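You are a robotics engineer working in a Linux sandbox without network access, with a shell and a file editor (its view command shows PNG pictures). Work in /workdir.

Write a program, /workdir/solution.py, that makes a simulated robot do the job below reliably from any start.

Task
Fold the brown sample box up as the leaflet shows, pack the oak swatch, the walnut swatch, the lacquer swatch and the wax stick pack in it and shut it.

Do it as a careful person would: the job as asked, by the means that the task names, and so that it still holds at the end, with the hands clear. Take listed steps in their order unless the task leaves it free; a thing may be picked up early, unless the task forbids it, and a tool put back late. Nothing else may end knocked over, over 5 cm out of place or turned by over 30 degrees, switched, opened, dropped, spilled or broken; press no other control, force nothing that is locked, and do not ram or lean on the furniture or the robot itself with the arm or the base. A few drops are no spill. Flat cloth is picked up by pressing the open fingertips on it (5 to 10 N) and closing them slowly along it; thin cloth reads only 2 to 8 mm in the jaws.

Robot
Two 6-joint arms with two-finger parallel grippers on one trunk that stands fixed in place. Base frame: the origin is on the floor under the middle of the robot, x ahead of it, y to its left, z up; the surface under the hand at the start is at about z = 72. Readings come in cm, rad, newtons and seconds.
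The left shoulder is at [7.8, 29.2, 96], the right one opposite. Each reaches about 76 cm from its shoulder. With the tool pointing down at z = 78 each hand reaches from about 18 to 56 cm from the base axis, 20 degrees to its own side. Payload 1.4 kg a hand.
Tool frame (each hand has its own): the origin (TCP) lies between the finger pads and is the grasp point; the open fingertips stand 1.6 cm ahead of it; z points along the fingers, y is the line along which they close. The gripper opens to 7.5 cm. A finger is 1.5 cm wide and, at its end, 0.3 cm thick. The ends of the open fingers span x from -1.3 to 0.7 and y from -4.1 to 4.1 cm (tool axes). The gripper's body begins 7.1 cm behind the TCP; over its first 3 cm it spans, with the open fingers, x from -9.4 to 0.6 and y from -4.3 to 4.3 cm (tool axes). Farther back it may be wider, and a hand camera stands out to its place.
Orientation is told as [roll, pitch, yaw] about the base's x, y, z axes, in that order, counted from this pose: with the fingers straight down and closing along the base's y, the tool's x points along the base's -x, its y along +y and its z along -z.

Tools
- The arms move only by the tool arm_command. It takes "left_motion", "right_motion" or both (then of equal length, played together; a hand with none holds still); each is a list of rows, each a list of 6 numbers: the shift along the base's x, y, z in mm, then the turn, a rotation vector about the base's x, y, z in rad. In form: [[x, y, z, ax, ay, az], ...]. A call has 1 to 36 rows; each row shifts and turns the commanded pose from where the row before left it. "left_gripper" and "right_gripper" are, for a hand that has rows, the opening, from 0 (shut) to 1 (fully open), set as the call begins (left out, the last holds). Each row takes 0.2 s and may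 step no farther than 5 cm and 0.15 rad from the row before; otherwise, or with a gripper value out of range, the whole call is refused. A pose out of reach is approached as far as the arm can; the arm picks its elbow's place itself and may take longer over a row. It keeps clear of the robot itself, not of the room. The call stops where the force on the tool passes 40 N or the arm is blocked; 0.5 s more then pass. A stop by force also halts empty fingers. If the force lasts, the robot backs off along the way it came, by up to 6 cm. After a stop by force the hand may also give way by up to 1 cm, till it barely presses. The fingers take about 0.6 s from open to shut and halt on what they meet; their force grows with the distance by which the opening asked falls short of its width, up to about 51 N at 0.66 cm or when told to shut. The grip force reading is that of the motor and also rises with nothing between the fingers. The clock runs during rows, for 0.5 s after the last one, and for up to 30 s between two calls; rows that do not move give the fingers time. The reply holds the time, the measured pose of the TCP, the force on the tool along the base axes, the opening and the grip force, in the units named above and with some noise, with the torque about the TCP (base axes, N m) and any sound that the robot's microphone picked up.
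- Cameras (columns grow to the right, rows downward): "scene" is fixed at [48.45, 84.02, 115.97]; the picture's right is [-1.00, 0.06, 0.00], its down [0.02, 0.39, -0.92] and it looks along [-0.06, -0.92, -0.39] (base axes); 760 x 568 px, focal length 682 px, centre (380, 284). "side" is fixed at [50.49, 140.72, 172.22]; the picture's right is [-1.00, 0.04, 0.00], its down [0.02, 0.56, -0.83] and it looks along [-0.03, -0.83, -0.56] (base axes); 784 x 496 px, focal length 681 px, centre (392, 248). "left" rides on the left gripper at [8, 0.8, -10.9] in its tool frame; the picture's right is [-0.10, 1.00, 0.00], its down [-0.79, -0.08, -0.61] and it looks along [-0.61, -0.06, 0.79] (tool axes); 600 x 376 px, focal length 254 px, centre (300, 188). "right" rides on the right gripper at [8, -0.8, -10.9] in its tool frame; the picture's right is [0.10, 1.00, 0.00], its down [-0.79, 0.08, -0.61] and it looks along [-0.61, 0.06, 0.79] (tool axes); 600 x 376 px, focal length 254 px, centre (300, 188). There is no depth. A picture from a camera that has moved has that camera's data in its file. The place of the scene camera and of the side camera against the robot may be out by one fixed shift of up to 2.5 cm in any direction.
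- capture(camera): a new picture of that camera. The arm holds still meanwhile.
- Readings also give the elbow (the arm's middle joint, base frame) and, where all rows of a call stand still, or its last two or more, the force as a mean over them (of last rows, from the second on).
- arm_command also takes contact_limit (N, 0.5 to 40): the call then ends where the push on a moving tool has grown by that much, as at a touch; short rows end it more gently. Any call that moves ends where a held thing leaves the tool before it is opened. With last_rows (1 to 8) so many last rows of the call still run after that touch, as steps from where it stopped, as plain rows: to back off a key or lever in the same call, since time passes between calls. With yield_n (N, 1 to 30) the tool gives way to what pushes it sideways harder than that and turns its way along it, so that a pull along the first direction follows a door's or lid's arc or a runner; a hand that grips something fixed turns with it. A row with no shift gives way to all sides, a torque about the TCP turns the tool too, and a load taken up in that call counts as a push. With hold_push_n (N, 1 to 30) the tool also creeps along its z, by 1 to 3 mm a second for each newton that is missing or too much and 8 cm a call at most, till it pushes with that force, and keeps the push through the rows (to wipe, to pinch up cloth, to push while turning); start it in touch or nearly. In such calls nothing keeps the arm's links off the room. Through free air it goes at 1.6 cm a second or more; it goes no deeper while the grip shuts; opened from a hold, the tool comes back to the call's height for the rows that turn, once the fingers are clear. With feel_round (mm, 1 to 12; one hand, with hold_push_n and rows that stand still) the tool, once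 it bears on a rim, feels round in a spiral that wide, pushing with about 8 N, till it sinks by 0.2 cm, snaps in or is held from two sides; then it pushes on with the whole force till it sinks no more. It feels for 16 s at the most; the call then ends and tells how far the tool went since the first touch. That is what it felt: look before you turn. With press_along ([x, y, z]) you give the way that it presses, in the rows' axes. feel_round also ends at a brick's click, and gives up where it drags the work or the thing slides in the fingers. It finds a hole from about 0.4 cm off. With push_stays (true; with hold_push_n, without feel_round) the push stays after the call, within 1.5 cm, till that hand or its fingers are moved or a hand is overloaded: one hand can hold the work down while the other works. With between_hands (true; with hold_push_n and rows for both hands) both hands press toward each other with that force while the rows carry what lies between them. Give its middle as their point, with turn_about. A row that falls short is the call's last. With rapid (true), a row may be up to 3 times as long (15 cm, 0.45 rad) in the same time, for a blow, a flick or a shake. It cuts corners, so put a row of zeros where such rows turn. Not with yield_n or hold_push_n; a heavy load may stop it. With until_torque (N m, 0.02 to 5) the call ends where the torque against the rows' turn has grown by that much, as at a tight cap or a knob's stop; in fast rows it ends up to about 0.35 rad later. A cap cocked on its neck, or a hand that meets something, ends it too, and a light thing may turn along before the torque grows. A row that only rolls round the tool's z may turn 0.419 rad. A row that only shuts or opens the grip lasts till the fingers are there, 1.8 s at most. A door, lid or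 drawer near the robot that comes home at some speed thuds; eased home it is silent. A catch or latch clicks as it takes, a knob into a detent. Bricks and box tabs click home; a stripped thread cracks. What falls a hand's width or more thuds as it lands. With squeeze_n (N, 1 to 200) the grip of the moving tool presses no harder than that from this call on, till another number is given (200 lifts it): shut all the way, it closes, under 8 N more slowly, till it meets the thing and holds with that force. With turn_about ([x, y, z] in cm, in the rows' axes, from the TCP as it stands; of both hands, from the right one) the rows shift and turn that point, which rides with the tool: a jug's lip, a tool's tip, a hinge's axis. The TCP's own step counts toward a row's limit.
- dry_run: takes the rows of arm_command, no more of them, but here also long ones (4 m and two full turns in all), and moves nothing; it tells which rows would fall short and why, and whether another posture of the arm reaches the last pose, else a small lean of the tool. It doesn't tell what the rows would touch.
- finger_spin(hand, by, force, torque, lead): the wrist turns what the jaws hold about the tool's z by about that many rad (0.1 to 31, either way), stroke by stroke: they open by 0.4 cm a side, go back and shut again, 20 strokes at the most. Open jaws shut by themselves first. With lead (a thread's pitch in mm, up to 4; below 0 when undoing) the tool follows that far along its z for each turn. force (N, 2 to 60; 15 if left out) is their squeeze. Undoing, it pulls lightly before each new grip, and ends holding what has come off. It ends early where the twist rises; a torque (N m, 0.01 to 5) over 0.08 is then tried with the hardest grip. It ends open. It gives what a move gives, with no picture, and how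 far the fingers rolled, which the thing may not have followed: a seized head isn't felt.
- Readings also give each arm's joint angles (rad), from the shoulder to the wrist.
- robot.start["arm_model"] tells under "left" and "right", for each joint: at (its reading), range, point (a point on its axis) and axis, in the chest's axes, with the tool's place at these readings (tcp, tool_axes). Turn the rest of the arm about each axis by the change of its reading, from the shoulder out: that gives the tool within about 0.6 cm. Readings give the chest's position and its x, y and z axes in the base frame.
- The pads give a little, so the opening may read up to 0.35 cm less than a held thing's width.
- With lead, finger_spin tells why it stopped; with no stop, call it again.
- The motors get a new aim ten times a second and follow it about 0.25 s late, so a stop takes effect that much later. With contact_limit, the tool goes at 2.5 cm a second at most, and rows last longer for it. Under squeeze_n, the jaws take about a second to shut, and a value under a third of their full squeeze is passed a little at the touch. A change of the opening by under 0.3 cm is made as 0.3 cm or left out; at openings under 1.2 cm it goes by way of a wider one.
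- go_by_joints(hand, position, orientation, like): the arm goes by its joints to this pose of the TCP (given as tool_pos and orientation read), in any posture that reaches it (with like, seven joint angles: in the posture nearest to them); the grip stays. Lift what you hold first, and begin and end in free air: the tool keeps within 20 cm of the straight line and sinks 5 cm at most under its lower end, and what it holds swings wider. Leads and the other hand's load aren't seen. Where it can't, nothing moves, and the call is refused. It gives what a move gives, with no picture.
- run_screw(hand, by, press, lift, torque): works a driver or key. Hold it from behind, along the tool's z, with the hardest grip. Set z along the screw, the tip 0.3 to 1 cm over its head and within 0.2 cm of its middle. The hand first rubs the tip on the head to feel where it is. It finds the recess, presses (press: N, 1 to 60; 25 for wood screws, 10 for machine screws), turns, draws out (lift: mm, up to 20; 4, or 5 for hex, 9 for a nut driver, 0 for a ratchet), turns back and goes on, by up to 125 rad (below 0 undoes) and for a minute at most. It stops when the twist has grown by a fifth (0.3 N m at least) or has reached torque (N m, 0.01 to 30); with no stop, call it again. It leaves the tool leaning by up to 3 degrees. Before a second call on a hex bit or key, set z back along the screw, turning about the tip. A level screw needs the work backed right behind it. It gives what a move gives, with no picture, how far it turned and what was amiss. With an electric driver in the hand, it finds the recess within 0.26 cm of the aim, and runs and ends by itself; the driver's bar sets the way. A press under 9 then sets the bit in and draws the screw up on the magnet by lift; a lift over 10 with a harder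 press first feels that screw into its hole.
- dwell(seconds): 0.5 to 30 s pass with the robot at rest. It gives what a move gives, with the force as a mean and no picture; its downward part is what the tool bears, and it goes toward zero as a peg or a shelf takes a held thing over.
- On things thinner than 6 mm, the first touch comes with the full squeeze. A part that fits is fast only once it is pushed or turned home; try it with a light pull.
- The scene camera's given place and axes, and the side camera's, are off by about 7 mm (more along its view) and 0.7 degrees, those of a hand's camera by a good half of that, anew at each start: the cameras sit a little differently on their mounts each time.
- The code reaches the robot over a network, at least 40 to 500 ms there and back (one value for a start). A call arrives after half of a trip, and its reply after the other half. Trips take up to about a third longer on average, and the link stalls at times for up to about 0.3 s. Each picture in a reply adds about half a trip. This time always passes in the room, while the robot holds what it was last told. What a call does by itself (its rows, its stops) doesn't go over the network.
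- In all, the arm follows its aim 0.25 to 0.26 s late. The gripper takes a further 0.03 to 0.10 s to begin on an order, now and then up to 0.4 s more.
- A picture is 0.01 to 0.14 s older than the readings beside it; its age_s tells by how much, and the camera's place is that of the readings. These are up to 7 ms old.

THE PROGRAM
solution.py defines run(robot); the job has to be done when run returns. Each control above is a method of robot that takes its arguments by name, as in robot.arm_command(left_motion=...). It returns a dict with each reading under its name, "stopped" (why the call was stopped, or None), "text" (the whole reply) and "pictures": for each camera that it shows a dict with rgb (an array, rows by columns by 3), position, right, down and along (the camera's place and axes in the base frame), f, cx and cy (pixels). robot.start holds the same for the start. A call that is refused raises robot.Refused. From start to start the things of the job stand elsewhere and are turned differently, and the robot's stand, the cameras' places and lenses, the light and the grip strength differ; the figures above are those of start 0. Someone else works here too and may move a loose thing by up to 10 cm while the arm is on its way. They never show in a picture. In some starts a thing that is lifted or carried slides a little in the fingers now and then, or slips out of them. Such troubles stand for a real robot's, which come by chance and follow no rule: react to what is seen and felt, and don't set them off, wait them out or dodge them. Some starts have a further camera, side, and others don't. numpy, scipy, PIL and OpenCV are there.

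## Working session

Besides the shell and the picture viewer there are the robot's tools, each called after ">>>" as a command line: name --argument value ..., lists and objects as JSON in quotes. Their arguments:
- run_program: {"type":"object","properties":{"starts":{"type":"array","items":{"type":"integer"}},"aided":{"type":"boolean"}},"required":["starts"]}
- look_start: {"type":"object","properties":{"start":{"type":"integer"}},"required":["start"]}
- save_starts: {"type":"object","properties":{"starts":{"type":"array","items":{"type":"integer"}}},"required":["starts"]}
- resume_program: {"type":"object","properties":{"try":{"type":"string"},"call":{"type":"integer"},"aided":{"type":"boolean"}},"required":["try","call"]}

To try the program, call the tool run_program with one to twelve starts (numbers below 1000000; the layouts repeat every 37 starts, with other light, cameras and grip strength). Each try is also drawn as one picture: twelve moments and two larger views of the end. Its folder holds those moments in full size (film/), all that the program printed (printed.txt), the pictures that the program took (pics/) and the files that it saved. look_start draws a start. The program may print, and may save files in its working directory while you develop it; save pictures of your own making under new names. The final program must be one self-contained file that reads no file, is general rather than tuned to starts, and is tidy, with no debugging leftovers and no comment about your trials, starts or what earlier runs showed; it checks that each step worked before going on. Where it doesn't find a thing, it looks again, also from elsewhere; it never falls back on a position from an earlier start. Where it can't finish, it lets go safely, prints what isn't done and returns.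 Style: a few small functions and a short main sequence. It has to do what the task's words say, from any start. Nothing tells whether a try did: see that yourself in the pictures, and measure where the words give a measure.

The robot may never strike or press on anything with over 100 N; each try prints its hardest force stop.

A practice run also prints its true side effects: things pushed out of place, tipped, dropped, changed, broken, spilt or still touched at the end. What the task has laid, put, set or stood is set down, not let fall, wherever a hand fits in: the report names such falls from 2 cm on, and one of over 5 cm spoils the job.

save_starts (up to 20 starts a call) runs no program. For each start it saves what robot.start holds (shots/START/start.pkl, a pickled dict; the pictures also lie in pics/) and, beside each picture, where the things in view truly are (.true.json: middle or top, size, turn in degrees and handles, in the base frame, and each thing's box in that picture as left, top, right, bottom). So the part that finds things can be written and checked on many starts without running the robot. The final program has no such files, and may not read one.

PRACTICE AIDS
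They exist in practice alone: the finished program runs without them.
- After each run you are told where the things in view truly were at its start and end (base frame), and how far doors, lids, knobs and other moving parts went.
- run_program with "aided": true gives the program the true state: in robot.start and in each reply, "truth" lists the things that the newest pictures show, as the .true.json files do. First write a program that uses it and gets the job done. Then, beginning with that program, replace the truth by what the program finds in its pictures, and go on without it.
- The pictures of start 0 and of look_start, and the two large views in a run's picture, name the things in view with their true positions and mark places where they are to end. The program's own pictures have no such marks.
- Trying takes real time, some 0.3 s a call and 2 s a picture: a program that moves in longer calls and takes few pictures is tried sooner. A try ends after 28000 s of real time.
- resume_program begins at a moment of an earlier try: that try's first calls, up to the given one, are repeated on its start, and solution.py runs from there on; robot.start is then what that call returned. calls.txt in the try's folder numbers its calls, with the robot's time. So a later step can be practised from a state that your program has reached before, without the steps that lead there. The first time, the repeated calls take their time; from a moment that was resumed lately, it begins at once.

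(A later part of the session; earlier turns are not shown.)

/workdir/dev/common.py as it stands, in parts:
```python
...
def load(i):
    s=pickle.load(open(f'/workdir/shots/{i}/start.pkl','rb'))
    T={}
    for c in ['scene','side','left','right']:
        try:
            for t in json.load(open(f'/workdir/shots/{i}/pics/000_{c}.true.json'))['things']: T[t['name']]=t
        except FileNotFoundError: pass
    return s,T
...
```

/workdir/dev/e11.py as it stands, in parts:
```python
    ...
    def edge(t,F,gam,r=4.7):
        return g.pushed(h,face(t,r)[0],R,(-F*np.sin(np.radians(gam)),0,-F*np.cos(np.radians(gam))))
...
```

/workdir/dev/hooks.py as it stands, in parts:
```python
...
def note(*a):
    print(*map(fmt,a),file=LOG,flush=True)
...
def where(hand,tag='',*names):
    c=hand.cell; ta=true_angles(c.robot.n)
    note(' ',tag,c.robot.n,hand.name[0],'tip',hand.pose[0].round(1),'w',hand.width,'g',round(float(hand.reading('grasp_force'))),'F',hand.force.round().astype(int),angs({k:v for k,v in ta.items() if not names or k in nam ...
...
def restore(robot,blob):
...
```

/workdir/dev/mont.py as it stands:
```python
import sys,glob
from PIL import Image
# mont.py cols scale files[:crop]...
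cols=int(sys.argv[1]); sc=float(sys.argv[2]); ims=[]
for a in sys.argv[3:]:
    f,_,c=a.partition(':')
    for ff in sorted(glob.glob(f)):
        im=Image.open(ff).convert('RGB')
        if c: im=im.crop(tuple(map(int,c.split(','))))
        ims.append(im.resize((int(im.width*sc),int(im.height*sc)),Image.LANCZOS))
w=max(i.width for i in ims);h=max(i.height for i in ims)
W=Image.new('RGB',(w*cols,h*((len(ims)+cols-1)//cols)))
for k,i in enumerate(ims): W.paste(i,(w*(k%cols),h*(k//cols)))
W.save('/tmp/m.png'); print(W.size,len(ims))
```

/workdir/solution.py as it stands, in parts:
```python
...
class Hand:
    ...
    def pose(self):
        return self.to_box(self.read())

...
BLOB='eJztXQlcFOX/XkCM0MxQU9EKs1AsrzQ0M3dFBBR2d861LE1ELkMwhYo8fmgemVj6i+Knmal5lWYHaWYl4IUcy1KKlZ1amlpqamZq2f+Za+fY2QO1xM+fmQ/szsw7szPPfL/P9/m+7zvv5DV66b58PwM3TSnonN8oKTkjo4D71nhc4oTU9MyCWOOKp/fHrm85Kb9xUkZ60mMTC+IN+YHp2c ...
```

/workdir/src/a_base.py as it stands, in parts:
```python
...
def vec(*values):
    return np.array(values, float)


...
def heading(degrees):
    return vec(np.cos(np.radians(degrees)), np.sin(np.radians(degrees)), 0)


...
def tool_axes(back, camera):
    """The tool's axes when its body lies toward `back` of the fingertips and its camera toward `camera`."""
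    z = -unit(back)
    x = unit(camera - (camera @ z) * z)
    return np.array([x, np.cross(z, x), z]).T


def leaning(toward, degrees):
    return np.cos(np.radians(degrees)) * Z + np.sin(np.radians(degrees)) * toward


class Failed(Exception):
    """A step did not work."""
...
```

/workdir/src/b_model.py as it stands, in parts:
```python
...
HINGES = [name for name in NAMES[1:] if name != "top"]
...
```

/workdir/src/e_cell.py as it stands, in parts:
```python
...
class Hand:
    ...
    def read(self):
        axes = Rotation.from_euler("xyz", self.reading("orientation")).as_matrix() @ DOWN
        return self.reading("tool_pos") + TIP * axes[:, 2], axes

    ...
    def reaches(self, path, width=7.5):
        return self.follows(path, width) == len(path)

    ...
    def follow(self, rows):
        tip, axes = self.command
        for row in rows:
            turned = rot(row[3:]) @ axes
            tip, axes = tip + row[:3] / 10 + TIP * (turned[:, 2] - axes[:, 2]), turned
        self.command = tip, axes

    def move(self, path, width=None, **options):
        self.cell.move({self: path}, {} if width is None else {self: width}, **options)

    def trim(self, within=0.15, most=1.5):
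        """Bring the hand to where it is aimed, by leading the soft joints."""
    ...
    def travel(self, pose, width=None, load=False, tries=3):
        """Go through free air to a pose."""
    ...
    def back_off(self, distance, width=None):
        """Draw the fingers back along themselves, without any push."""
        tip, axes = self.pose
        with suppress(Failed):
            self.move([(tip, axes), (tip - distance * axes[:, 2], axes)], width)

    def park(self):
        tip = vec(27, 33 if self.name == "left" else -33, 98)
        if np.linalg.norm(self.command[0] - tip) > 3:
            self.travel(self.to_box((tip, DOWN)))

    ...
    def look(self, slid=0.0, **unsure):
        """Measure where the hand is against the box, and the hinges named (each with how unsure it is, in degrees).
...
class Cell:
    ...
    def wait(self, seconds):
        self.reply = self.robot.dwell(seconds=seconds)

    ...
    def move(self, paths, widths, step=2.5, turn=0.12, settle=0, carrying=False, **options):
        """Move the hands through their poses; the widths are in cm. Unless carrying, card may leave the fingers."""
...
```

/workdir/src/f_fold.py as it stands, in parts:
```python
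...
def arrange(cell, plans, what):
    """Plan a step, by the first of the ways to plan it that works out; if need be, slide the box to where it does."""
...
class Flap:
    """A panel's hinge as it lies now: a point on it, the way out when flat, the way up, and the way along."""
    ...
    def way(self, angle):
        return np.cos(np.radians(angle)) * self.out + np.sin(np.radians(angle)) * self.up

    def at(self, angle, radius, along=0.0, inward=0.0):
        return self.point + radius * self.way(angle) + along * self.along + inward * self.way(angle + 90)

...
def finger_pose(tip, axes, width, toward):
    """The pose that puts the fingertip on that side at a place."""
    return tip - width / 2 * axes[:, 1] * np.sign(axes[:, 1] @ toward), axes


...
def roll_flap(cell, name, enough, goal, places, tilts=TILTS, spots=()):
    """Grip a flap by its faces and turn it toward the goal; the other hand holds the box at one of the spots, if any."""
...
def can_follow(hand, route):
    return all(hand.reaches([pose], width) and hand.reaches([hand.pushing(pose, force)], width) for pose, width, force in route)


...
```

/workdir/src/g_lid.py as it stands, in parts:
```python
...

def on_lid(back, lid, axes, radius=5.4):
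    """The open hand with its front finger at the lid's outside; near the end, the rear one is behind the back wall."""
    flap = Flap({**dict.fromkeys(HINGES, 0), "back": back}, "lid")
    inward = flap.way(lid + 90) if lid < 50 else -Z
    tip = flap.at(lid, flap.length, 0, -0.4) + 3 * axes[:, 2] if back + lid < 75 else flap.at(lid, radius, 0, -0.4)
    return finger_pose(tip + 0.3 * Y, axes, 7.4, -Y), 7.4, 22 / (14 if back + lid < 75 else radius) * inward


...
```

```bash
cd /workdir
python3 - <<'E'
s=open('src/g_lid.py').read()
s=s[:s.index("def on_lid(")]+'''def on_lid(back, lid, axes, radius, push=0):
    """The fingertips at the lid's outside; while it still lies back, the fingers' flank is at its far edge."""
    flap = Flap({**dict.fromkeys(HINGES, 0), "back": back}, "lid")
    tip = flap.at(lid, flap.length, 0, -0.4) + 3 * axes[:, 2] if back + lid < 75 else flap.at(lid, radius, 0, -0.4)
    return finger_pose(tip + 0.3 * Y, axes, 0.9, -Y), 0.9, (22 / radius + push) * flap.way(lid + 90)


def shutting_route(angles, lean, toward, turn):
    """The hand goes behind the lid and lays it over until the tuck flap is inside the front wall."""
    axes = tool_axes(leaning(heading(toward), lean), heading(turn))
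    route = [on_lid(angles["back"] + (88 - angles["back"]) * share, angles["lid"] + (10 - angles["lid"]) * share, axes, 11.5)
             for share in np.linspace(0, 1, 6)]
    route += [on_lid(89, lid, axes, radius, push) for lid, radius, push in (
        (20, 10, 0), (32, 9, 0), (45, 8.3, 0), (57, 8, 0), (66, 8, 2), (74, 8, 5), (82, 8, 8), (88, 8, 11))]
    tip = route[0][0][0] + 2 * Y
    return [((tip - 7 * axes[:, 2], axes), 0.9, np.zeros(3)), ((tip, axes), 0.9, np.zeros(3))] + route


def horn_path(axes):
    """The fingers, leaning forward, come down astride the front wall; the back of the inner one is a shoehorn."""
    return [(vec(0, -7.1, 4.0) - back * axes[:, 2], axes) for back in (8, 3.5, 0)]


def plan_shut(cell):
    horns = (tool_axes(leaning(-Y, 28), heading(turn)) for turn in (0, 180))
    horn = next((axes for axes in horns if cell.left.reaches(horn_path(axes), 3.4)), None)
    for how in product((30, 24), (90, 75), (0, -12, 12)):
        route = shutting_route(cell.angles, *how)
        if horn is not None and can_follow(cell.right, route + [(route[-1][0], 0.9, -18 * Z)]):
            return how, horn


def set_horn(hand, axes):
    """Grip the front wall; the opening tells how deep the fingers are."""
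    path = horn_path(axes)
    hand.travel(path[0], 3.4)
    hand.look(0.4, back=6)
    hand.move(path[1:2], step=1.5)
    hand.trim()
    tip = path[2][0]
    for _ in range(3):
        hand.move([(tip, axes)], 3.4, step=1.2, settle=1)
        hand.move([(tip, axes)], 0, squeeze_n=14, settle=6)
        where(hand, "horn", "front")  # dev
        if 1.25 < hand.width < 1.8:
            return
        tip = tip + np.clip((hand.width - 1.5) / 0.47, -0.9, 0.9) * Z
    raise Failed("the fingers do not sit on the front wall")


def shut_lid(cell):
    how, horn = arrange(cell, [partial(plan_shut, cell)], "lid")
    note("--- shut", *how, horn[:, 2], horn[:, 0])  # dev
    hand, holder = cell.right, cell.left
    hand.park()
    set_horn(holder, horn)
    hand.travel(*shutting_route(cell.angles, *how)[0][:2])
    hand.look(0.3, back=6, lid=6)
    route = shutting_route(cell.angles, *how)
    hand.move([route[1][0]])
    hand.trim(0.3)
    follow(hand, route[2:], "back lid tuck", step=1.0, settle=1)
    holder.move([holder.aim], 2.3, settle=2)
    where(holder, "open", "back", "lid", "tuck")  # dev
    holder.move(horn_path(horn)[1::-1], step=1)
    where(holder, "left off", "back", "lid", "tuck")  # dev
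    over, axes = route[-1][0]
    follow(hand, [((over, axes), 0.9, -18 * Z)], "back lid tuck wingR wingL", step=0.8, settle=1)
    cell.wait(30)
    where(hand, "held", "back", "lid", "tuck")  # dev
    cell.angles.update(back=90, lid=90, tuck=88)
    hand.move([(over, axes), (over - 10 * axes[:, 2], axes)], step=1)
    where(hand, "off", "back", "lid", "tuck")  # dev
    hand.look(1, lid=10, back=4)
'''
open('src/g_lid.py','w').write(s)
E
cat > dev/x15.py <<'E'
def job(robot):
    cell=restore(robot,BLOB); L,R=cell.left,cell.right
    L.back_off(6); L.park()
    roll_flap(cell,'tuck',120,126,(0,3,-3,5,-5))
    try: shut_lid(cell)
    finally:
        for _ in range(3):
            cell.wait(30); where(R,'later','back','lid','tuck','wingR','wingL')
E
dev/cp 061 922; dev/go x15.py 17 cp.pkl
```

```text
/workdir/runs/061_start17
--- roll tuck 126.0 right 0 0 1
--- shut 30 90 0 [-0.0,0.47,-0.88] [1.0,0.0,0.0]
Traceback (most recent call last):
  File "<string>", line 74, in run
  File "<string>", line 5, in job
  File "/workdir/src/g_lid.py", line 99, in shut_lid
    set_horn(holder, horn)
    ~~~~~~~~^^^^^^^^^^^^^^
  File "/workdir/src/g_lid.py", line 91, in set_horn
    raise Failed("the fingers do not sit on the front wall")
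Failed: the fingers do not sit on the front wall

END front=90 top=80 fearR=90 sideR=91 inner=179 fearL=90 sideL=89 back=31 tuck=56 wingL=94 wingR=92

0.5s
```

>>> resume_program --try "061_start17" --call 922 --aided true

```text
start 17: the program ran to its end; ended at 2109 s after 50 calls; force stops 0; side effects: none; picture: runs/067_start17/film.png
truly, at the start (base frame, cm): brown sample box middle [38.3, -12.4, 72.1], turned -134.0 degrees; oak swatch middle [55.4, 20.8, 72.9], turned 96.0 degrees; brown sample box inside top [38.4, -12.6, 72.3], turned -134.0 degrees; walnut swatch middle [44.4, 15.7, 72.9], turned 167.0 degrees; lacquer swatch middle [75.2, 20.5, 72.9], turned 99.0 degrees; wax stick pack middle [66.4, 8.3, 72.9], turned 107.0 degrees; brown sample box front wall middle [31.1, -5.4, 72.1], turned to -0.0 degrees (shut 90.0, open 0.0); brown sample box wall top middle [29.2, -3.6, 72.1], turned to -0.0 degrees (shut 90.0, open 0.0); brown sample box right front ear middle [23.3, -13.2, 72.1], turned to -0.0 degrees (shut 90.0, open 0.0); brown sample box right side middle [30.6, -20.3, 72.1], turned to 0.0 degrees (shut 90.0, open 0.0); brown sample box inner wall middle [27.3, -1.7, 72.1], turned to 0.0 degrees (shut 90.0, open 0.0); brown sample box left front ear middle [38.6, 2.6, 72.1], turned to -0.0 degrees (shut 90.0, open 0.0); brown sample box left side middle [46.0, -4.5, 72.1], turned to 0.0 degrees (shut 90.0, open 0.0); brown sample box back wall middle [45.5, -19.4, 72.1], turned to -0.0 degrees (shut 90.0, open 0.0); brown sample box right back ear middle [37.8, -27.3, 72.1], turned to 0.0 degrees (shut 90.0, open 0.0); brown sample box left back ear middle [53.1, -11.5, 72.1], turned to 0.0 degrees (shut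 90.0, open 0.0)
truly, at the end (base frame, cm): brown sample box middle [36.1, -9.2, 72.1], turned -166.0 degrees; oak swatch middle [35.0, -14.1, 73.2], turned 13.0 degrees; brown sample box inside top [36.2, -9.4, 72.3], turned -166.0 degrees; walnut swatch middle [41.4, -12.3, 73.2], turned -164.0 degrees; lacquer swatch middle [75.2, 20.5, 72.9], turned 99.0 degrees; wax stick pack middle [60.4, 6.5, 72.9], turned 51.0 degrees; brown sample box wall top middle [34.3, -2.1, 76.9], turned to 79.4 degrees (shut 90.0, open 0.0); brown sample box front wall middle [34.2, -1.8, 74.5], turned to 89.5 degrees (shut 90.0, open 0.0); brown sample box inner wall middle [34.4, -2.4, 74.7], turned to 99.6 degrees (shut 90.0, open 0.0); brown sample box lid flap middle [34.5, -2.9, 74.4], turned to 85.1 degrees (shut 90.0, open 0.0); brown sample box lid middle [36.3, -9.9, 76.6], turned to 94.6 degrees (shut 90.0, open 0.0); brown sample box back wall middle [38.1, -16.7, 74.5], turned to 87.5 degrees (shut 90.0, open 0.0); brown sample box right back ear middle [32.2, -17.8, 74.4], turned to 89.5 degrees (shut 90.0, open 0.0); brown sample box left back ear middle [43.8, -14.8, 74.5], turned to 89.4 degrees (shut 90.0, open 0.0); brown sample box right lid wing middle [28.4, -11.7, 74.8], turned to 92.2 degrees (shut 90.0, open 0.0); brown sample box right side middle [27.8, -11.3, 74.5], turned to 91.2 degrees (shut 90.0, open 0.0)
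truly, parts that move: brown sample box front wall turns from 90 (shut) to 0 (open) degrees: -0 at the start, -0 to 89.5 on the way, 89.5 at the end; brown sample box wall top turns from 90 (shut) to 0 (open) degrees: -0 at the start, -0 to 79.5 on the way, 79.4 at the end; brown sample box right front ear turns from 90 (shut) to 0 (open) degrees: -0 at the start, -0 to -0 on the way, -0 at the end; brown sample box right side turns from 90 (shut) to 0 (open) degrees: 0 at the start, 0 to 91.2 on the way, 91.2 at the end; brown sample box inner wall turns from 90 (shut) to 0 (open) degrees: 0 at the start, 0 to 99.6 on the way, 99.6 at the end; brown sample box left front ear turns from 90 (shut) to 0 (open) degrees: -0 at the start, -0 to 89.6 on the way, 89.6 at the end; brown sample box left side turns from 90 (shut) to 0 (open) degrees: 0 at the start, 0 to 88.7 on the way, 88.7 at the end; brown sample box back wall turns from 90 (shut) to 0 (open) degrees: -0 at the start, -0 to 90.5 on the way, 87.5 at the end
```

```bash
cd /workdir && dev/log
```

```text
TXT 924 left hand out of reach, approached as far as the arm can: row 10 (row 10: joint 4 at its end (1 is at the shoulder); short by 3.0 cm and 0.122 rad)
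--- roll tuck 126.0 right 0 0 1
look 927 r 0.73 off [0.4,0.1,-0.5] [2.6,1.8,-3.1] boxerr [-0.2,-0.4] -0.3 tuck 59/56
  around 930 r tip [-0.0,23.7,13.0] w 2.95 g 0 F [-1,0,1] tuck=56 boxerr [-0.2,-0.4] -0.3
  gripped 931 r tip [-0.0,23.8,12.9] w 0.2 g 53 F [0,0,1] tuck=59 boxerr [0.0,-0.4] -0.3
  rolled 932 r tip [0.6,21.2,10.0] w 0.2 g 53 F [1,0,1] tuck=131 boxerr [-0.3,0.3] -3.3 tilt 2
  held 933 r tip [0.6,21.2,10.0] w 0.2 g 53 F [1,1,0] tuck=131 boxerr [-0.3,0.3] -3.3 tilt 2
look 937 r 0.82 off [0.4,0.1,-0.3] [1.3,-0.3,-3.0] boxerr [0.5,-0.2] 0.0 tuck 72/78
--- shut 30 75 0 [-0.0,0.47,-0.88] [1.0,0.0,0.0]
look 940 l 0.76 off [-0.1,-0.0,0.3] [-2.5,-2.8,-0.8] boxerr [0.5,0.2] 0.0 back 27/29
  horn 944 l tip [0.1,-7.0,3.9] w 1.32 g 14 F [0,0,1] front=90 boxerr [0.5,0.5] 0.0
look 946 r 0.88 off [0.5,0.2,-0.1] [3.5,1.1,-3.4] boxerr [0.0,0.3] -0.3 back 24/29 lid 5/-1
  route 950 r tip [-0.3,23.6,6.0] w 0.97 g 0 F [0,1,0] tuck=78 boxerr [0.0,0.3] -0.3
  route 951 r tip [-0.2,20.9,9.5] w 0.97 g 0 F [-2,2,-1] tuck=78 boxerr [0.0,0.3] -0.3
  route 952 r tip [-0.3,17.6,12.8] w 0.97 g 0 F [-1,0,0] tuck=78 lid=4 boxerr [0.0,0.3] -0.3
  route 953 r tip [-0.3,13.7,14.6] w 0.97 g 0 F [-2,2,-1] tuck=78 lid=6 boxerr [-0.1,0.4] -0.3
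  route 954 r tip [-0.1,10.6,15.8] w 0.97 g 0 F [-2,0,-1] tuck=78 lid=7 boxerr [-0.1,0.4] -0.3 tilt 1
  route 955 r tip [-0.0,6.8,16.0] w 0.97 g 0 F [-1,0,-1] tuck=78 lid=7 boxerr [-0.1,0.4] -0.3 tilt 1
  route 956 r tip [-0.1,5.1,14.6] w 0.97 g 0 F [1,0,0] tuck=78 lid=16 boxerr [-0.1,0.4] -0.3 tilt 1
  route 957 r tip [-0.2,3.6,13.0] w 0.97 g 0 F [1,1,1] tuck=78 lid=27 boxerr [-0.1,0.4] -0.3 tilt 1
  route 958 r tip [-0.1,2.6,11.2] w 0.99 g 0 F [0,1,1] tuck=78 lid=38 back=90 boxerr [-0.1,0.4] 0.7
  route 959 r tip [-0.1,1.6,9.6] w 0.99 g 0 F [-1,0,3] tuck=78 lid=50 back=90 boxerr [-0.1,0.4] 0.7
  route 960 r tip [-0.0,1.0,8.4] w 1.0 g 1 F [-1,0,4] tuck=79 lid=59 back=90 boxerr [-0.1,0.4] 0.7
  route 961 r tip [0.0,0.7,7.5] w 0.96 g 0 F [-1,2,8] tuck=91 lid=66 back=90 boxerr [-0.1,0.4] 0.7
  route 962 r tip [0.1,0.8,7.3] w 0.94 g 0 F [2,4,16] tuck=91 lid=66 back=90 boxerr [-0.1,0.4] 0.7
  route 963 r tip [0.1,0.8,7.2] w 0.92 g 0 F [1,6,23] tuck=91 lid=66 back=90 boxerr [-0.1,0.4] 0.7
  open 964 l tip [-0.4,-7.5,3.6] w 2.29 g 0 F [-1,-1,0] tuck=109 lid=88 back=89 boxerr [-0.1,0.4] 0.7
  left off 965 l tip [0.1,-10.8,10.4] w 2.29 g 0 F [-1,3,0] tuck=85 lid=95 back=88 boxerr [0.3,0.2] 1.7
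  route 966 r tip [0.5,1.2,4.4] w 0.92 g 0 F [0,0,15] wingR=92 tuck=85 lid=95 back=88 wingL=94 boxerr [0.3,0.2] 1.7
  held 967 r tip [0.5,1.2,4.4] w 0.92 g 0 F [-1,1,15] tuck=85 lid=95 back=88 boxerr [0.4,0.2] 1.7
  off 968 r tip [1.4,5.4,13.7] w 0.97 g 0 F [0,0,-1] tuck=85 lid=95 back=88 boxerr [0.4,0.2] 0.7
look 969 r 0.78 off [0.4,0.2,0.1] [2.6,2.5,-3.5] boxerr [0.8,0.3] 0.1 lid 88/95 back 88/88
  later 970 r tip [1.8,5.6,14.0] w 0.97 g 0 F [-1,0,0] wingR=92 tuck=85 lid=95 back=88 boxerr [0.8,0.3] 0.1
  later 971 r tip [1.8,5.6,14.1] w 0.97 g 0 F [1,1,0] wingR=92 tuck=85 lid=95 back=88 boxerr [0.8,0.3] 0.1
  later 972 r tip [1.8,5.5,14.1] w 0.97 g 0 F [-1,1,0] wingR=92 tuck=85 lid=95 back=88 boxerr [0.8,0.3] 0.1
END sideL=89 top=79 inner=179 front=90 wingR=92 tuck=85 lid=95 back=88 wingL=94 sideR=91 fearR=90 fearL=90
```

```bash
cd /workdir && python3 - <<'E'
import pickle,numpy as np
H=pickle.load(open('runs/067_start17/hist.pkl','rb'))
for n,name,kw,r in H:
    if 958<=n<=966: print(n,r['left_tool_pos'],r['left_orientation'],r['left_contact_force'],r['left_wrist_torque'],r['left_gripper_width'],r['left_grasp_force'])
E
ls runs/067_start17/film; python3 dev/mont.py 2 1 runs/067_start17/pics/*left.png $(ls runs/067_start17/pics/*right.png | tail -1) $(ls runs/067_start17/film/* | tail -1)
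```

```text
958 [35.23, -1.2, 77.11] [-0.438, 0.035, 0.25] [1.1, 0.0, 2.2] [0.17, 0.02, -0.02] 1.3 12.7
959 [35.23, -1.2, 77.11] [-0.438, 0.035, 0.25] [0.1, -0.2, 1.0] [0.17, 0.05, -0.04] 1.3 12.5
960 [35.23, -1.2, 77.11] [-0.438, 0.035, 0.25] [-0.3, 0.2, 1.3] [0.07, 0.01, 0.06] 1.3 12.4
961 [35.23, -1.2, 77.11] [-0.438, 0.035, 0.25] [0.9, 0.7, 0.7] [0.09, 0.09, -0.02] 1.3 12.0
962 [35.23, -1.2, 77.1] [-0.438, 0.035, 0.25] [-0.2, -0.2, 1.6] [0.05, 0.16, 0.02] 1.29 12.3
963 [35.24, -1.2, 77.1] [-0.438, 0.035, 0.251] [-0.2, 0.5, 1.3] [-0.05, 0.09, 0.06] 1.29 11.9
964 [35.12, -0.91, 76.79] [-0.422, 0.033, 0.253] [0.9, 1.0, 0.0] [0.04, 0.0, 0.0] 2.29 0.0
965 [33.9, 2.24, 83.6] [-0.427, 0.035, 0.26] [1.9, -2.5, 0.0] [0.04, 0.0, 0.03] 2.29 0.1
966 [33.88, 2.24, 83.57] [-0.426, 0.036, 0.26] [0.8, -0.2, -0.4] [0.01, -0.01, 0.03] 2.29 0.0
00_1881s.png
01_1881s.png
02_1982s.png
03_1982s.png
04_1982s.png
05_1982s.png
06_2109s.png
07_2109s.png
08_2109s.png
09_2109s.png
10_2109s.png
11_2109s.png
(1280, 800) 3
```

View /tmp/m.png

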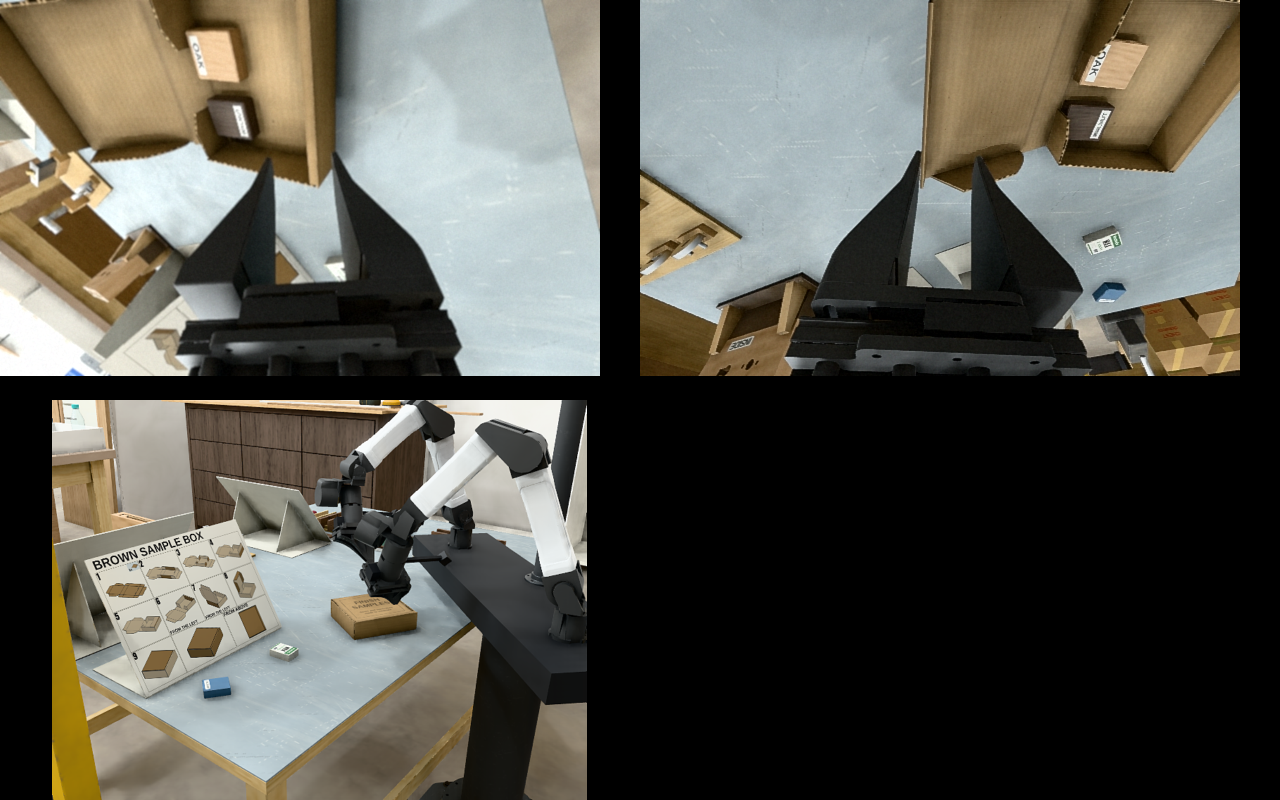

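```bash
cd /workdir && python3 - <<'E'
s=open('src/g_lid.py').read()
old=s[s.index("    follow(hand, route[2:], \"back lid tuck\", step=1.0, settle=1)"):s.index("    holder.move(horn_path(horn)[1::-1], step=1)")]
new='''    follow(hand, route[2:-2], "back lid tuck", step=1.0, settle=1)
    for width, goal in ((2.4, route[-2]), (3.2, route[-1])):
        holder.move([holder.aim], width, settle=2)
        follow(hand, [goal], "back lid tuck", step=1.0, settle=1)
        if hand.pose[0][2] < 5.8:
            break
'''
s=s.replace(old,new)
open('src/g_lid.py','w').write(s)
E
for r in 046 047 048 049 050 051; do echo "== $r"; d=$(ls -d runs/${r}*); sed -n '/^def job/,/^BLOB/p' $d/solution.py | grep -v '^BLOB' | cut -c1-230; done; grep -v -e trim runs/049*/log.txt | cut -c1-170 | tail -32
```

```text
== 046
def job(robot):
    cell=restore(robot,BLOB); L,R=cell.left,cell.right
    W=lambda h,t: where(h,t,'front','inner','top','sideR','sideL')
    hand, how, hold = plan_held(cell, closing_route, FLOOR_SPOTS)
    note("--- close front", hand.name, *how, *hold)
    hold_down(cell.other(hand), hold)
    hand.travel(*closing_route(cell.angles, *how)[0][:2])
    hand.look(inner=4, front=4)
    route = closing_route(cell.angles, *how)
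    hand.move([route[1][0]])
    hand.trim(0.25)
    follow(hand, route[2:6], step=0.8, turn=0.08)
    pose, width, force = route[5]
    for _ in range(2):
        force = force + np.clip((pose[0] - hand.pose[0]) * vec(1.5, 1.5, 3), -2, 2)
        follow(hand, [(pose, width, force)])
    follow(hand, [(*route[6][:2], route[6][2] + force - route[5][2])] + route[7:-1], step=0.8, turn=0.08)
    R.back_off(8)
    checkpoint(cell,'straddle',how=how)
    axes=route[-1][0][1]; P=lambda z:(vec(0,-7.3,z),axes)
    def mv(*a,**k):
        with suppress(Failed): hand.move(*a,**k)
    for k in range(2):
        mv([P(2.2)],2.4,settle=2); W(hand,'open')
        mv([P(2.2)],0,squeeze_n=200,settle=4); W(hand,'hard')
    for sq,f in ((12,20),(20,30)):
        mv([P(2.6)],2.4,settle=2); W(hand,'open')
        mv([P(2.6)],0,squeeze_n=sq,settle=7); W(hand,'soft')
        mv([hand.pushing(P(1.5),-f*Z)],step=1,settle=2); W(hand,'down')
    mv([hand.pushing(P(2.6),0*Z)],2.4,settle=2)
    mv([P(2.6)],0,squeeze_n=14,settle=7); W(hand,'soft')
    room=hand.room([hand.pose],2); best=[]
    for x,lean,to,turn in product((5,6.5),(20,35,45),range(-90,91,30),(0,45,-45,90,-90)):
        spot=vec(x,-7.2,5.3); pose=spot,tool_axes(leaning(heading(to),lean),heading(to+turn))
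        path=[(spot+5*Z,pose[1]),(spot+1*Z,pose[1]),pose]
        if R.reaches(path,0) and R.reaches([R.pushing(pose,-25*Z)],0):
            best.append((min(gap(R.room(path+[R.pushing(pose,-25*Z)],0),room),3.5)-lean/30,x,lean,to,turn,path))
    s,*k,path=max(best,key=lambda b:b[0]); note(s,*k)
    R.travel(path[0],0); R.look(); R.move(path[1:2]); R.trim()
    for f in (8,16,25):
        with suppress(Failed): R.move([R.pushing(path[2],-f*Z)],step=1,settle=2)
        W(R,'press')
    mv([P(2.6)],0,squeeze_n=200,settle=4); W(hand,'hard')
    R.look(); R.back_off(4); R.look()
    mv([P(2.6)],4,settle=4); W(hand,'open')
    hand.back_off(6); hand.look(); W(hand,'free')

== 047
def job(robot):
    cell=restore(robot,BLOB); L,R=cell.left,cell.right; hand=L; how=cell.extra['how']
    W=lambda h,t: where(h,t,'front','inner','top')
    route = closing_route(cell.angles, *how)
    axes=route[-1][0][1]; P=lambda z,x=0:(vec(x,-7.3,z),axes)
    def mv(*a,**k):
        with suppress(Failed): hand.move(*a,**k)
    mv([P(3.5)],0,squeeze_n=200,settle=4); W(hand,'hard')
    mv([P(3.0)],2.4,settle=2); W(hand,'open')
    mv([P(3.0)],0,squeeze_n=14,settle=7); W(hand,'soft')
    mv([hand.pushing(P(1.5),-20*Z)],step=1,settle=2); W(hand,'down')
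    mv([hand.pushing(P(2.,-3),-2*Z)],2.6,settle=2)
    mv([hand.pushing(P(2.,-3),-4*Z)],1.2,squeeze_n=200,settle=4); W(hand,'soft')
    checkpoint(cell,'held',how=how)
    room=hand.room([hand.pose],2); best=[]
    for x,lean,to,turn in product((4,5.5,7),(20,35,45,55),range(-90,91,30),(0,45,-45,90,-90)):
        spot=vec(x,-7.2,5.3); pose=spot,tool_axes(leaning(heading(to),lean),heading(to+turn))
        path=[(spot+2*Z-4*pose[1][:,2],pose[1]),(spot+1*Z,pose[1]),pose]
        if R.reaches(path,0) and R.reaches([R.pushing(pose,-35*Z)],0):
            best.append((min(gap(R.room(path+[R.pushing(pose,-35*Z)],0),room),3)-lean/40,x,lean,to,turn,path))
    s,*k,path=max(best,key=lambda b:b[0]); note(s,*k)
    R.travel(path[0],0); R.look(); R.move(path[1:2]); R.trim()
    for f in (8,22):
        with suppress(Failed): R.move([R.pushing(path[2],-f*Z)],step=1,settle=2)
        W(R,'press')
    checkpoint(cell,'press',how=how,pose=path[2])
    for w in (1.7,1.3,.9,1.4,0.6):
        mv([hand.aim],w,settle=4); W(hand,'w%.1f'%w)
    with suppress(Failed): R.move([R.pushing(path[2],-35*Z)],step=1,settle=2)
    W(R,'press')
    for w in (1.7,1.3,.9,1.4,0.6,3.5):
        mv([hand.aim],w,settle=4); W(hand,'w%.1f'%w)
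    R.back_off(4); R.look()
    W(hand,'free')

== 048
def job(robot):
    cell=restore(robot,BLOB); L,R=cell.left,cell.right; hand=L
    W=lambda h,t: where(h,t,'front','inner','top')
    def mv(*a,**k):
        with suppress(Failed): hand.move(*a,**k)
    pose=R.pose; lp=L.pose
    mv([hand.pushing((lp[0]-.5*Z,lp[1]),-5*Z)],settle=2); W(hand,'down')
    for f in (24,36):
        with suppress(Failed): R.move([R.pushing(pose,-f*Z)],step=1,settle=2)
        W(R,'press')
        for w in (1.7,1.3,.9,1.4,0):
            mv([hand.aim],w,settle=4,squeeze_n=200); W(hand,'w%.1f'%w)
    cell.wait(30); W(R,'waited')
    for w in (1.4,2,3.5):
        mv([hand.aim],w,settle=4); W(hand,'w%.1f'%w)
    R.back_off(4); R.look()
    W(hand,'free')

== 049
def job(robot):
    cell=restore(robot,BLOB); L,R=cell.left,cell.right; hand=L
    W=lambda h,t: where(h,t,'front','inner','top')
    def mv(*a,**k):
        with suppress(Failed): hand.move(*a,**k)
    pose=R.pose
    for f in ((0,0,-30),(0,4,-32),(0,9,-32),(-4,6,-36)):
        with suppress(Failed): R.move([R.pushing(pose,vec(*f))],step=1,settle=2)
        W(R,'press')
    R.look()
    cell.wait(20); W(R,'waited')
    mv([hand.aim],3,settle=4); W(hand,'open')
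    with suppress(Failed): R.move([R.pushing(R.pose,-10*Z)],step=1,settle=2)
    W(R,'eased')
    with suppress(Failed): R.move([(R.pose[0]+2*Z,R.pose[1])],step=1,settle=2)
    W(R,'free')

== 050
def job(robot):
    cell=restore(robot,BLOB); L,R=cell.left,cell.right
    cell.angles.update(front=90,inner=180)
    R.back_off(4); R.park(); L.back_off(7); L.look(slid=1)
    steer(cell,(34.5,-14),-202)
    for n,p in (('wingL',(1.5,4,-.5)),('tuck',(0,3,-3,5,-5)),('wingR',(1.5,4,-.5))):
        if n=='wingR': steer(cell,(39,-16),-160)
        fold_flap(cell,n,p,enough=72); note('DONE',n)
    checkpoint(cell,'flaps')
    raise_lid(cell)
    checkpoint(cell,'raised')

== 051
def job(robot):
    cell=restore(robot,BLOB); L,R=cell.left,cell.right
    cell.angles.update(front=90,inner=180)
    for d in (vec(3,4,1),vec(2,4,1)):
        with suppress(Failed): R.move([(R.pose[0]+d,R.pose[1])])
    L.back_off(7); L.park(); R.look(slid=1)
    steer(cell,(34.5,-14),-202)
    for n,p in (('wingL',(1.5,4,-.5)),('tuck',(0,3,-3,5,-5)),('wingR',(1.5,4,-.5))):
        if n=='wingR': steer(cell,(39,-16),-160)
        fold_flap(cell,n,p,enough=72); note('DONE',n)
    checkpoint(cell,'flaps')
    raise_lid(cell)
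    checkpoint(cell,'raised')

  press 463 r tip [5.1,-7.9,5.1] w 0.0 g 41 F [2,3,19] front=90 inner=180 top=73 boxerr [0.4,1.2] -1.9
  press 464 r tip [5.1,-7.8,5.1] w 0.0 g 41 F [2,1,17] front=90 inner=180 top=79 boxerr [0.4,1.2] -1.9
TXT 465 heard: click, click
  press 465 r tip [5.0,-7.7,5.0] w 0.0 g 41 F [3,2,19] front=90 inner=180 top=80 boxerr [0.4,1.2] -1.9
  press 466 r tip [5.0,-7.7,5.0] w 0.0 g 41 F [5,3,21] front=90 inner=180 top=80 boxerr [0.4,1.2] -1.9
look 467 r [79,121] off [0.7,0.6,0.2] [1.5,-0.7,0.1] boxerr [0.4,1.2] -1.9
  waited 468 r tip [4.5,-7.4,5.3] w 0.0 g 41 F [4,3,19] front=90 inner=180 top=80 boxerr [0.3,1.2] -1.9
  open 469 l tip [-0.1,-8.4,1.0] w 2.94 g 0 F [0,-2,6] front=90 inner=180 top=80 boxerr [0.3,1.2] -1.9
  eased 470 r tip [4.4,-7.6,5.4] w 0.0 g 41 F [3,4,16] front=90 inner=180 top=80 boxerr [0.3,1.2] -1.9
  free 471 r tip [4.3,-7.4,6.7] w 0.0 g 41 F [0,-1,0] front=90 inner=179 top=80 boxerr [0.3,1.2] -1.9
END front=90 inner=179 top=80 fearR=90 sideR=89 sideL=89 fearL=90
```

```bash
cd /workdir && grep -v -e trim runs/046*/log.txt | cut -c1-170 | head -30;  grep -v -e trim runs/047*/log.txt | cut -c1-170 | head -20; grep -v -e trim runs/051*/log.txt | cut -c1-170 | head -12
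```

```text
--- close front left 0 15 1 [0.0,3.5,0.3] 26 0 -85
look 419 r [134,184] off [0.3,1.0,-0.1] [2.7,2.7,-0.7] boxerr [-0.2,1.3] -1.9
  holding 420 r tip [0.5,3.7,-0.3] w 0.0 g 41 F [1,1,22]  boxerr [-0.1,1.4] -1.9
look 422 l [83,150] off [-0.5,1.0,0.3] [-1.5,-3.5,0.9] boxerr [-0.1,1.4] -1.9 inner 82/80 front 20/23
  route 425 l tip [0.0,-8.8,3.3] w 7.17 g 0 F [-2,0,-1] sideR=87 sideL=89 fearR=88 fearL=82 front=23 inner=80 top=2 boxerr [-0.1,1.4] -1.9
  route 426 l tip [-0.1,-7.1,5.1] w 7.2 g 1 F [-1,-3,-2] sideR=87 sideL=86 fearR=88 fearL=84 front=48 inner=80 top=2 boxerr [-0.1,1.4] -1.9
  route 427 l tip [-0.1,-6.5,5.8] w 7.21 g 2 F [0,-3,-4] sideR=87 sideL=85 fearR=88 fearL=86 front=62 inner=80 top=2 boxerr [-0.1,1.4] -1.9
  route 428 l tip [-0.1,-6.3,5.9] w 7.21 g 2 F [-1,-3,0] sideR=87 sideL=85 fearR=88 fearL=86 front=67 inner=80 top=2 boxerr [-0.1,1.4] -1.9
  route 429 l tip [-0.1,-6.0,6.2] w 7.21 g 2 F [-2,-2,-4] sideR=87 sideL=85 fearR=88 fearL=87 front=74 inner=80 top=2 boxerr [-0.1,1.4] -1.9
  route 430 l tip [-0.1,-5.9,6.3] w 7.21 g 2 F [2,-4,-2] sideR=87 sideL=85 fearR=88 fearL=88 front=77 inner=80 top=2 boxerr [-0.1,1.4] -1.9
  route 431 l tip [-0.7,-5.8,6.8] w 5.22 g 1 F [2,-2,1] sideR=87 sideL=85 fearR=90 fearL=90 front=90 inner=80 top=2 boxerr [-0.1,1.4] -1.9
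  route 432 l tip [-0.6,-6.0,6.2] w 4.37 g 0 F [0,-3,10] sideR=87 sideL=85 fearR=90 fearL=90 front=90 inner=80 top=2 boxerr [-0.1,1.4] -1.9
  route 433 l tip [-0.5,-6.2,5.6] w 3.74 g 0 F [1,-3,15] sideR=87 sideL=85 fearR=90 fearL=90 front=90 inner=80 top=2 boxerr [-0.1,1.4] -1.9
  route 434 l tip [-0.4,-6.3,5.2] w 3.03 g 0 F [4,-3,16] sideR=87 sideL=85 fearR=90 fearL=90 front=90 inner=100 top=5 boxerr [-0.1,1.4] -1.9
  route 435 l tip [-0.5,-6.8,5.2] w 2.04 g 1 F [3,-3,14] sideR=87 sideL=85 fearR=90 fearL=90 front=90 inner=115 top=8 boxerr [-0.1,1.4] -1.9
CHECKPOINT straddle call 436
  open 437 l tip [-0.5,-6.8,5.3] w 2.44 g 0 F [1,-2,9] sideR=87 sideL=85 front=88 inner=113 top=8 boxerr [-0.1,1.4] -1.9
  hard 438 l tip [-0.6,-7.0,5.3] w 0.87 g 53 F [2,-3,11] sideR=87 sideL=86 front=90 inner=138 top=8 boxerr [-0.2,1.7] -1.9
  open 439 l tip [-0.7,-6.6,4.5] w 2.37 g 0 F [0,-1,4] sideR=87 sideL=86 front=88 inner=131 top=8 boxerr [-0.2,1.7] -1.9
  hard 440 l tip [-0.8,-6.6,4.3] w 1.24 g 42 F [2,-4,6] sideR=88 sideL=87 front=90 inner=154 top=25 boxerr [-0.1,1.9] -2.9
  open 441 l tip [-0.9,-6.4,4.1] w 2.44 g 1 F [0,0,4] sideR=88 sideL=87 front=88 inner=137 top=15 boxerr [-0.2,1.8] -2.9
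  soft 442 l tip [-0.9,-6.5,3.9] w 1.66 g 9 F [2,-1,3] sideR=88 sideL=88 front=90 inner=149 top=18 boxerr [-0.2,1.9] -2.9
  down 443 l tip [-0.4,-7.0,0.7] w 1.56 g 14 F [-1,0,18] sideR=88 sideL=88 front=90 inner=169 top=45 boxerr [-0.1,1.5] -2.9
  open 444 l tip [0.1,-7.7,1.4] w 2.42 g 3 F [0,0,-1] sideR=88 sideL=88 front=90 inner=157 top=35 boxerr [0.5,0.4] -1.9 tilt 1
  soft 445 l tip [-0.0,-7.5,1.9] w 1.19 g 13 F [-2,2,-1] sideR=89 sideL=89 front=91 inner=175 top=50 boxerr [0.5,1.1] -1.9 tilt 1
  down 446 l tip [0.9,-7.9,0.7] w 0.9 g 20 F [1,-3,24] sideR=89 sideL=89 front=90 inner=180 top=60 boxerr [1.0,1.0] -1.9
  soft 448 l tip [0.2,-7.3,2.0] w 1.02 g 9 F [-2,0,-1] sideR=89 sideL=89 front=91 inner=177 top=55 boxerr [0.6,1.5] -1.9 tilt 2
-0.63 5 35 30 -90
look 450 r [50,103] off [-0.1,0.2,-0.3] [2.2,-0.7,1.3] boxerr [0.7,1.5] -1.9 tilt 2
  press 456 r tip [5.4,-7.2,5.5] w 0.0 g 41 F [0,1,11] sideR=89 sideL=89 front=90 inner=179 top=60 boxerr [0.2,1.3] -2.9 tilt 5
  hard 437 l tip [-0.6,-7.1,5.3] w 0.89 g 53 F [1,-2,8] top=8 inner=137 front=90 boxerr [-0.1,1.6] -1.9
  open 438 l tip [-0.7,-6.7,4.6] w 2.38 g 0 F [-1,0,3] top=8 inner=130 front=87 boxerr [-0.1,1.6] -1.9
  soft 439 l tip [-0.7,-6.7,4.3] w 1.63 g 10 F [1,-1,4] top=10 inner=143 front=90 boxerr [-0.2,1.7] -1.9
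  down 440 l tip [-0.4,-7.0,3.3] w 1.54 g 12 F [2,-2,25] top=27 inner=157 front=90 boxerr [-0.2,1.7] -1.9
  soft 442 l tip [-2.7,-7.2,0.9] w 1.38 g 17 F [0,-1,3] top=46 inner=172 front=91 boxerr [-2.1,1.3] -2.9
CHECKPOINT held call 442
-0.18 5.5 55 90 -90
look 444 r [38,140] off [-0.4,0.9,0.2] [3.1,4.3,-1.5] boxerr [-2.1,1.3] -2.9
STOP 446 stopped in row 1 (left hand): the held thing left the tool; the commanded pose is now the measured one
Traceback (most recent call last):
  File "solution.py", line 1110, in run
    try: job(robot)
         ~~~^^^^^^^
  File "solution.py", line 1135, in job
    self.move([pose])
    ~~~~~~~~~^^^^^^^^
  File "solution.py", line 566, in move
    self.cell.move({self: path}, {} if width is None else {self: width}, **options)
    ~~~~~~~~~~~~~~^^^^^^^^^^^^^^^^^^^^^^^^^^^^^^^^^^^^^^^^^^^^^^^^^^^^^^^^^^^^^^^^^
look 476 r [139,208] off [0.6,0.5,-0.3] [2.0,2.6,0.1] boxerr [0.4,1.4] -1.7
--- steer sideR right 11 3 0 1
look 478 r [97,156] off [0.5,0.5,-0.4] [1.5,2.2,-0.4] boxerr [0.7,1.7] -2.7 sideR 89/89
  around 483 r tip [8.6,2.8,3.5] w 3.0 g 0 F [0,0,1] sideR=89 boxerr [0.7,1.7] -2.7
  gripped 484 r tip [8.6,2.8,3.5] w 0.2 g 53 F [1,0,1] sideR=89 boxerr [0.4,1.8] -3.7 tilt 1
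  steered 485 r tip [8.0,2.5,3.4] w 0.2 g 53 F [-1,1,2] sideR=91 boxerr [-0.5,1.6] -3.0
look 488 r [99,136] off [0.5,0.5,-0.4] [2.1,2.5,-0.4] boxerr [0.1,1.8] -1.9
--- pinch wingL right -0.5 1
look 490 r [82,123] off [0.8,1.1,-0.1] [1.5,0.8,-0.5] boxerr [-0.1,0.6] -2.2 wingL 0/0
  shut 497 r tip [-9.1,18.6,-0.1] w 6.12 g 17 F [0,0,27]  boxerr [-0.3,0.8] -2.2
  rolled 498 r tip [-6.4,18.4,0.7] w 1.45 g 0 F [-3,1,12] wingL=16 boxerr [-0.2,0.6] -3.2
look 501 r [84,111] off [0.8,1.0,-0.2] [2.3,0.0,-0.5] boxerr [-0.4,0.6] -2.9 wingL 18/16
```

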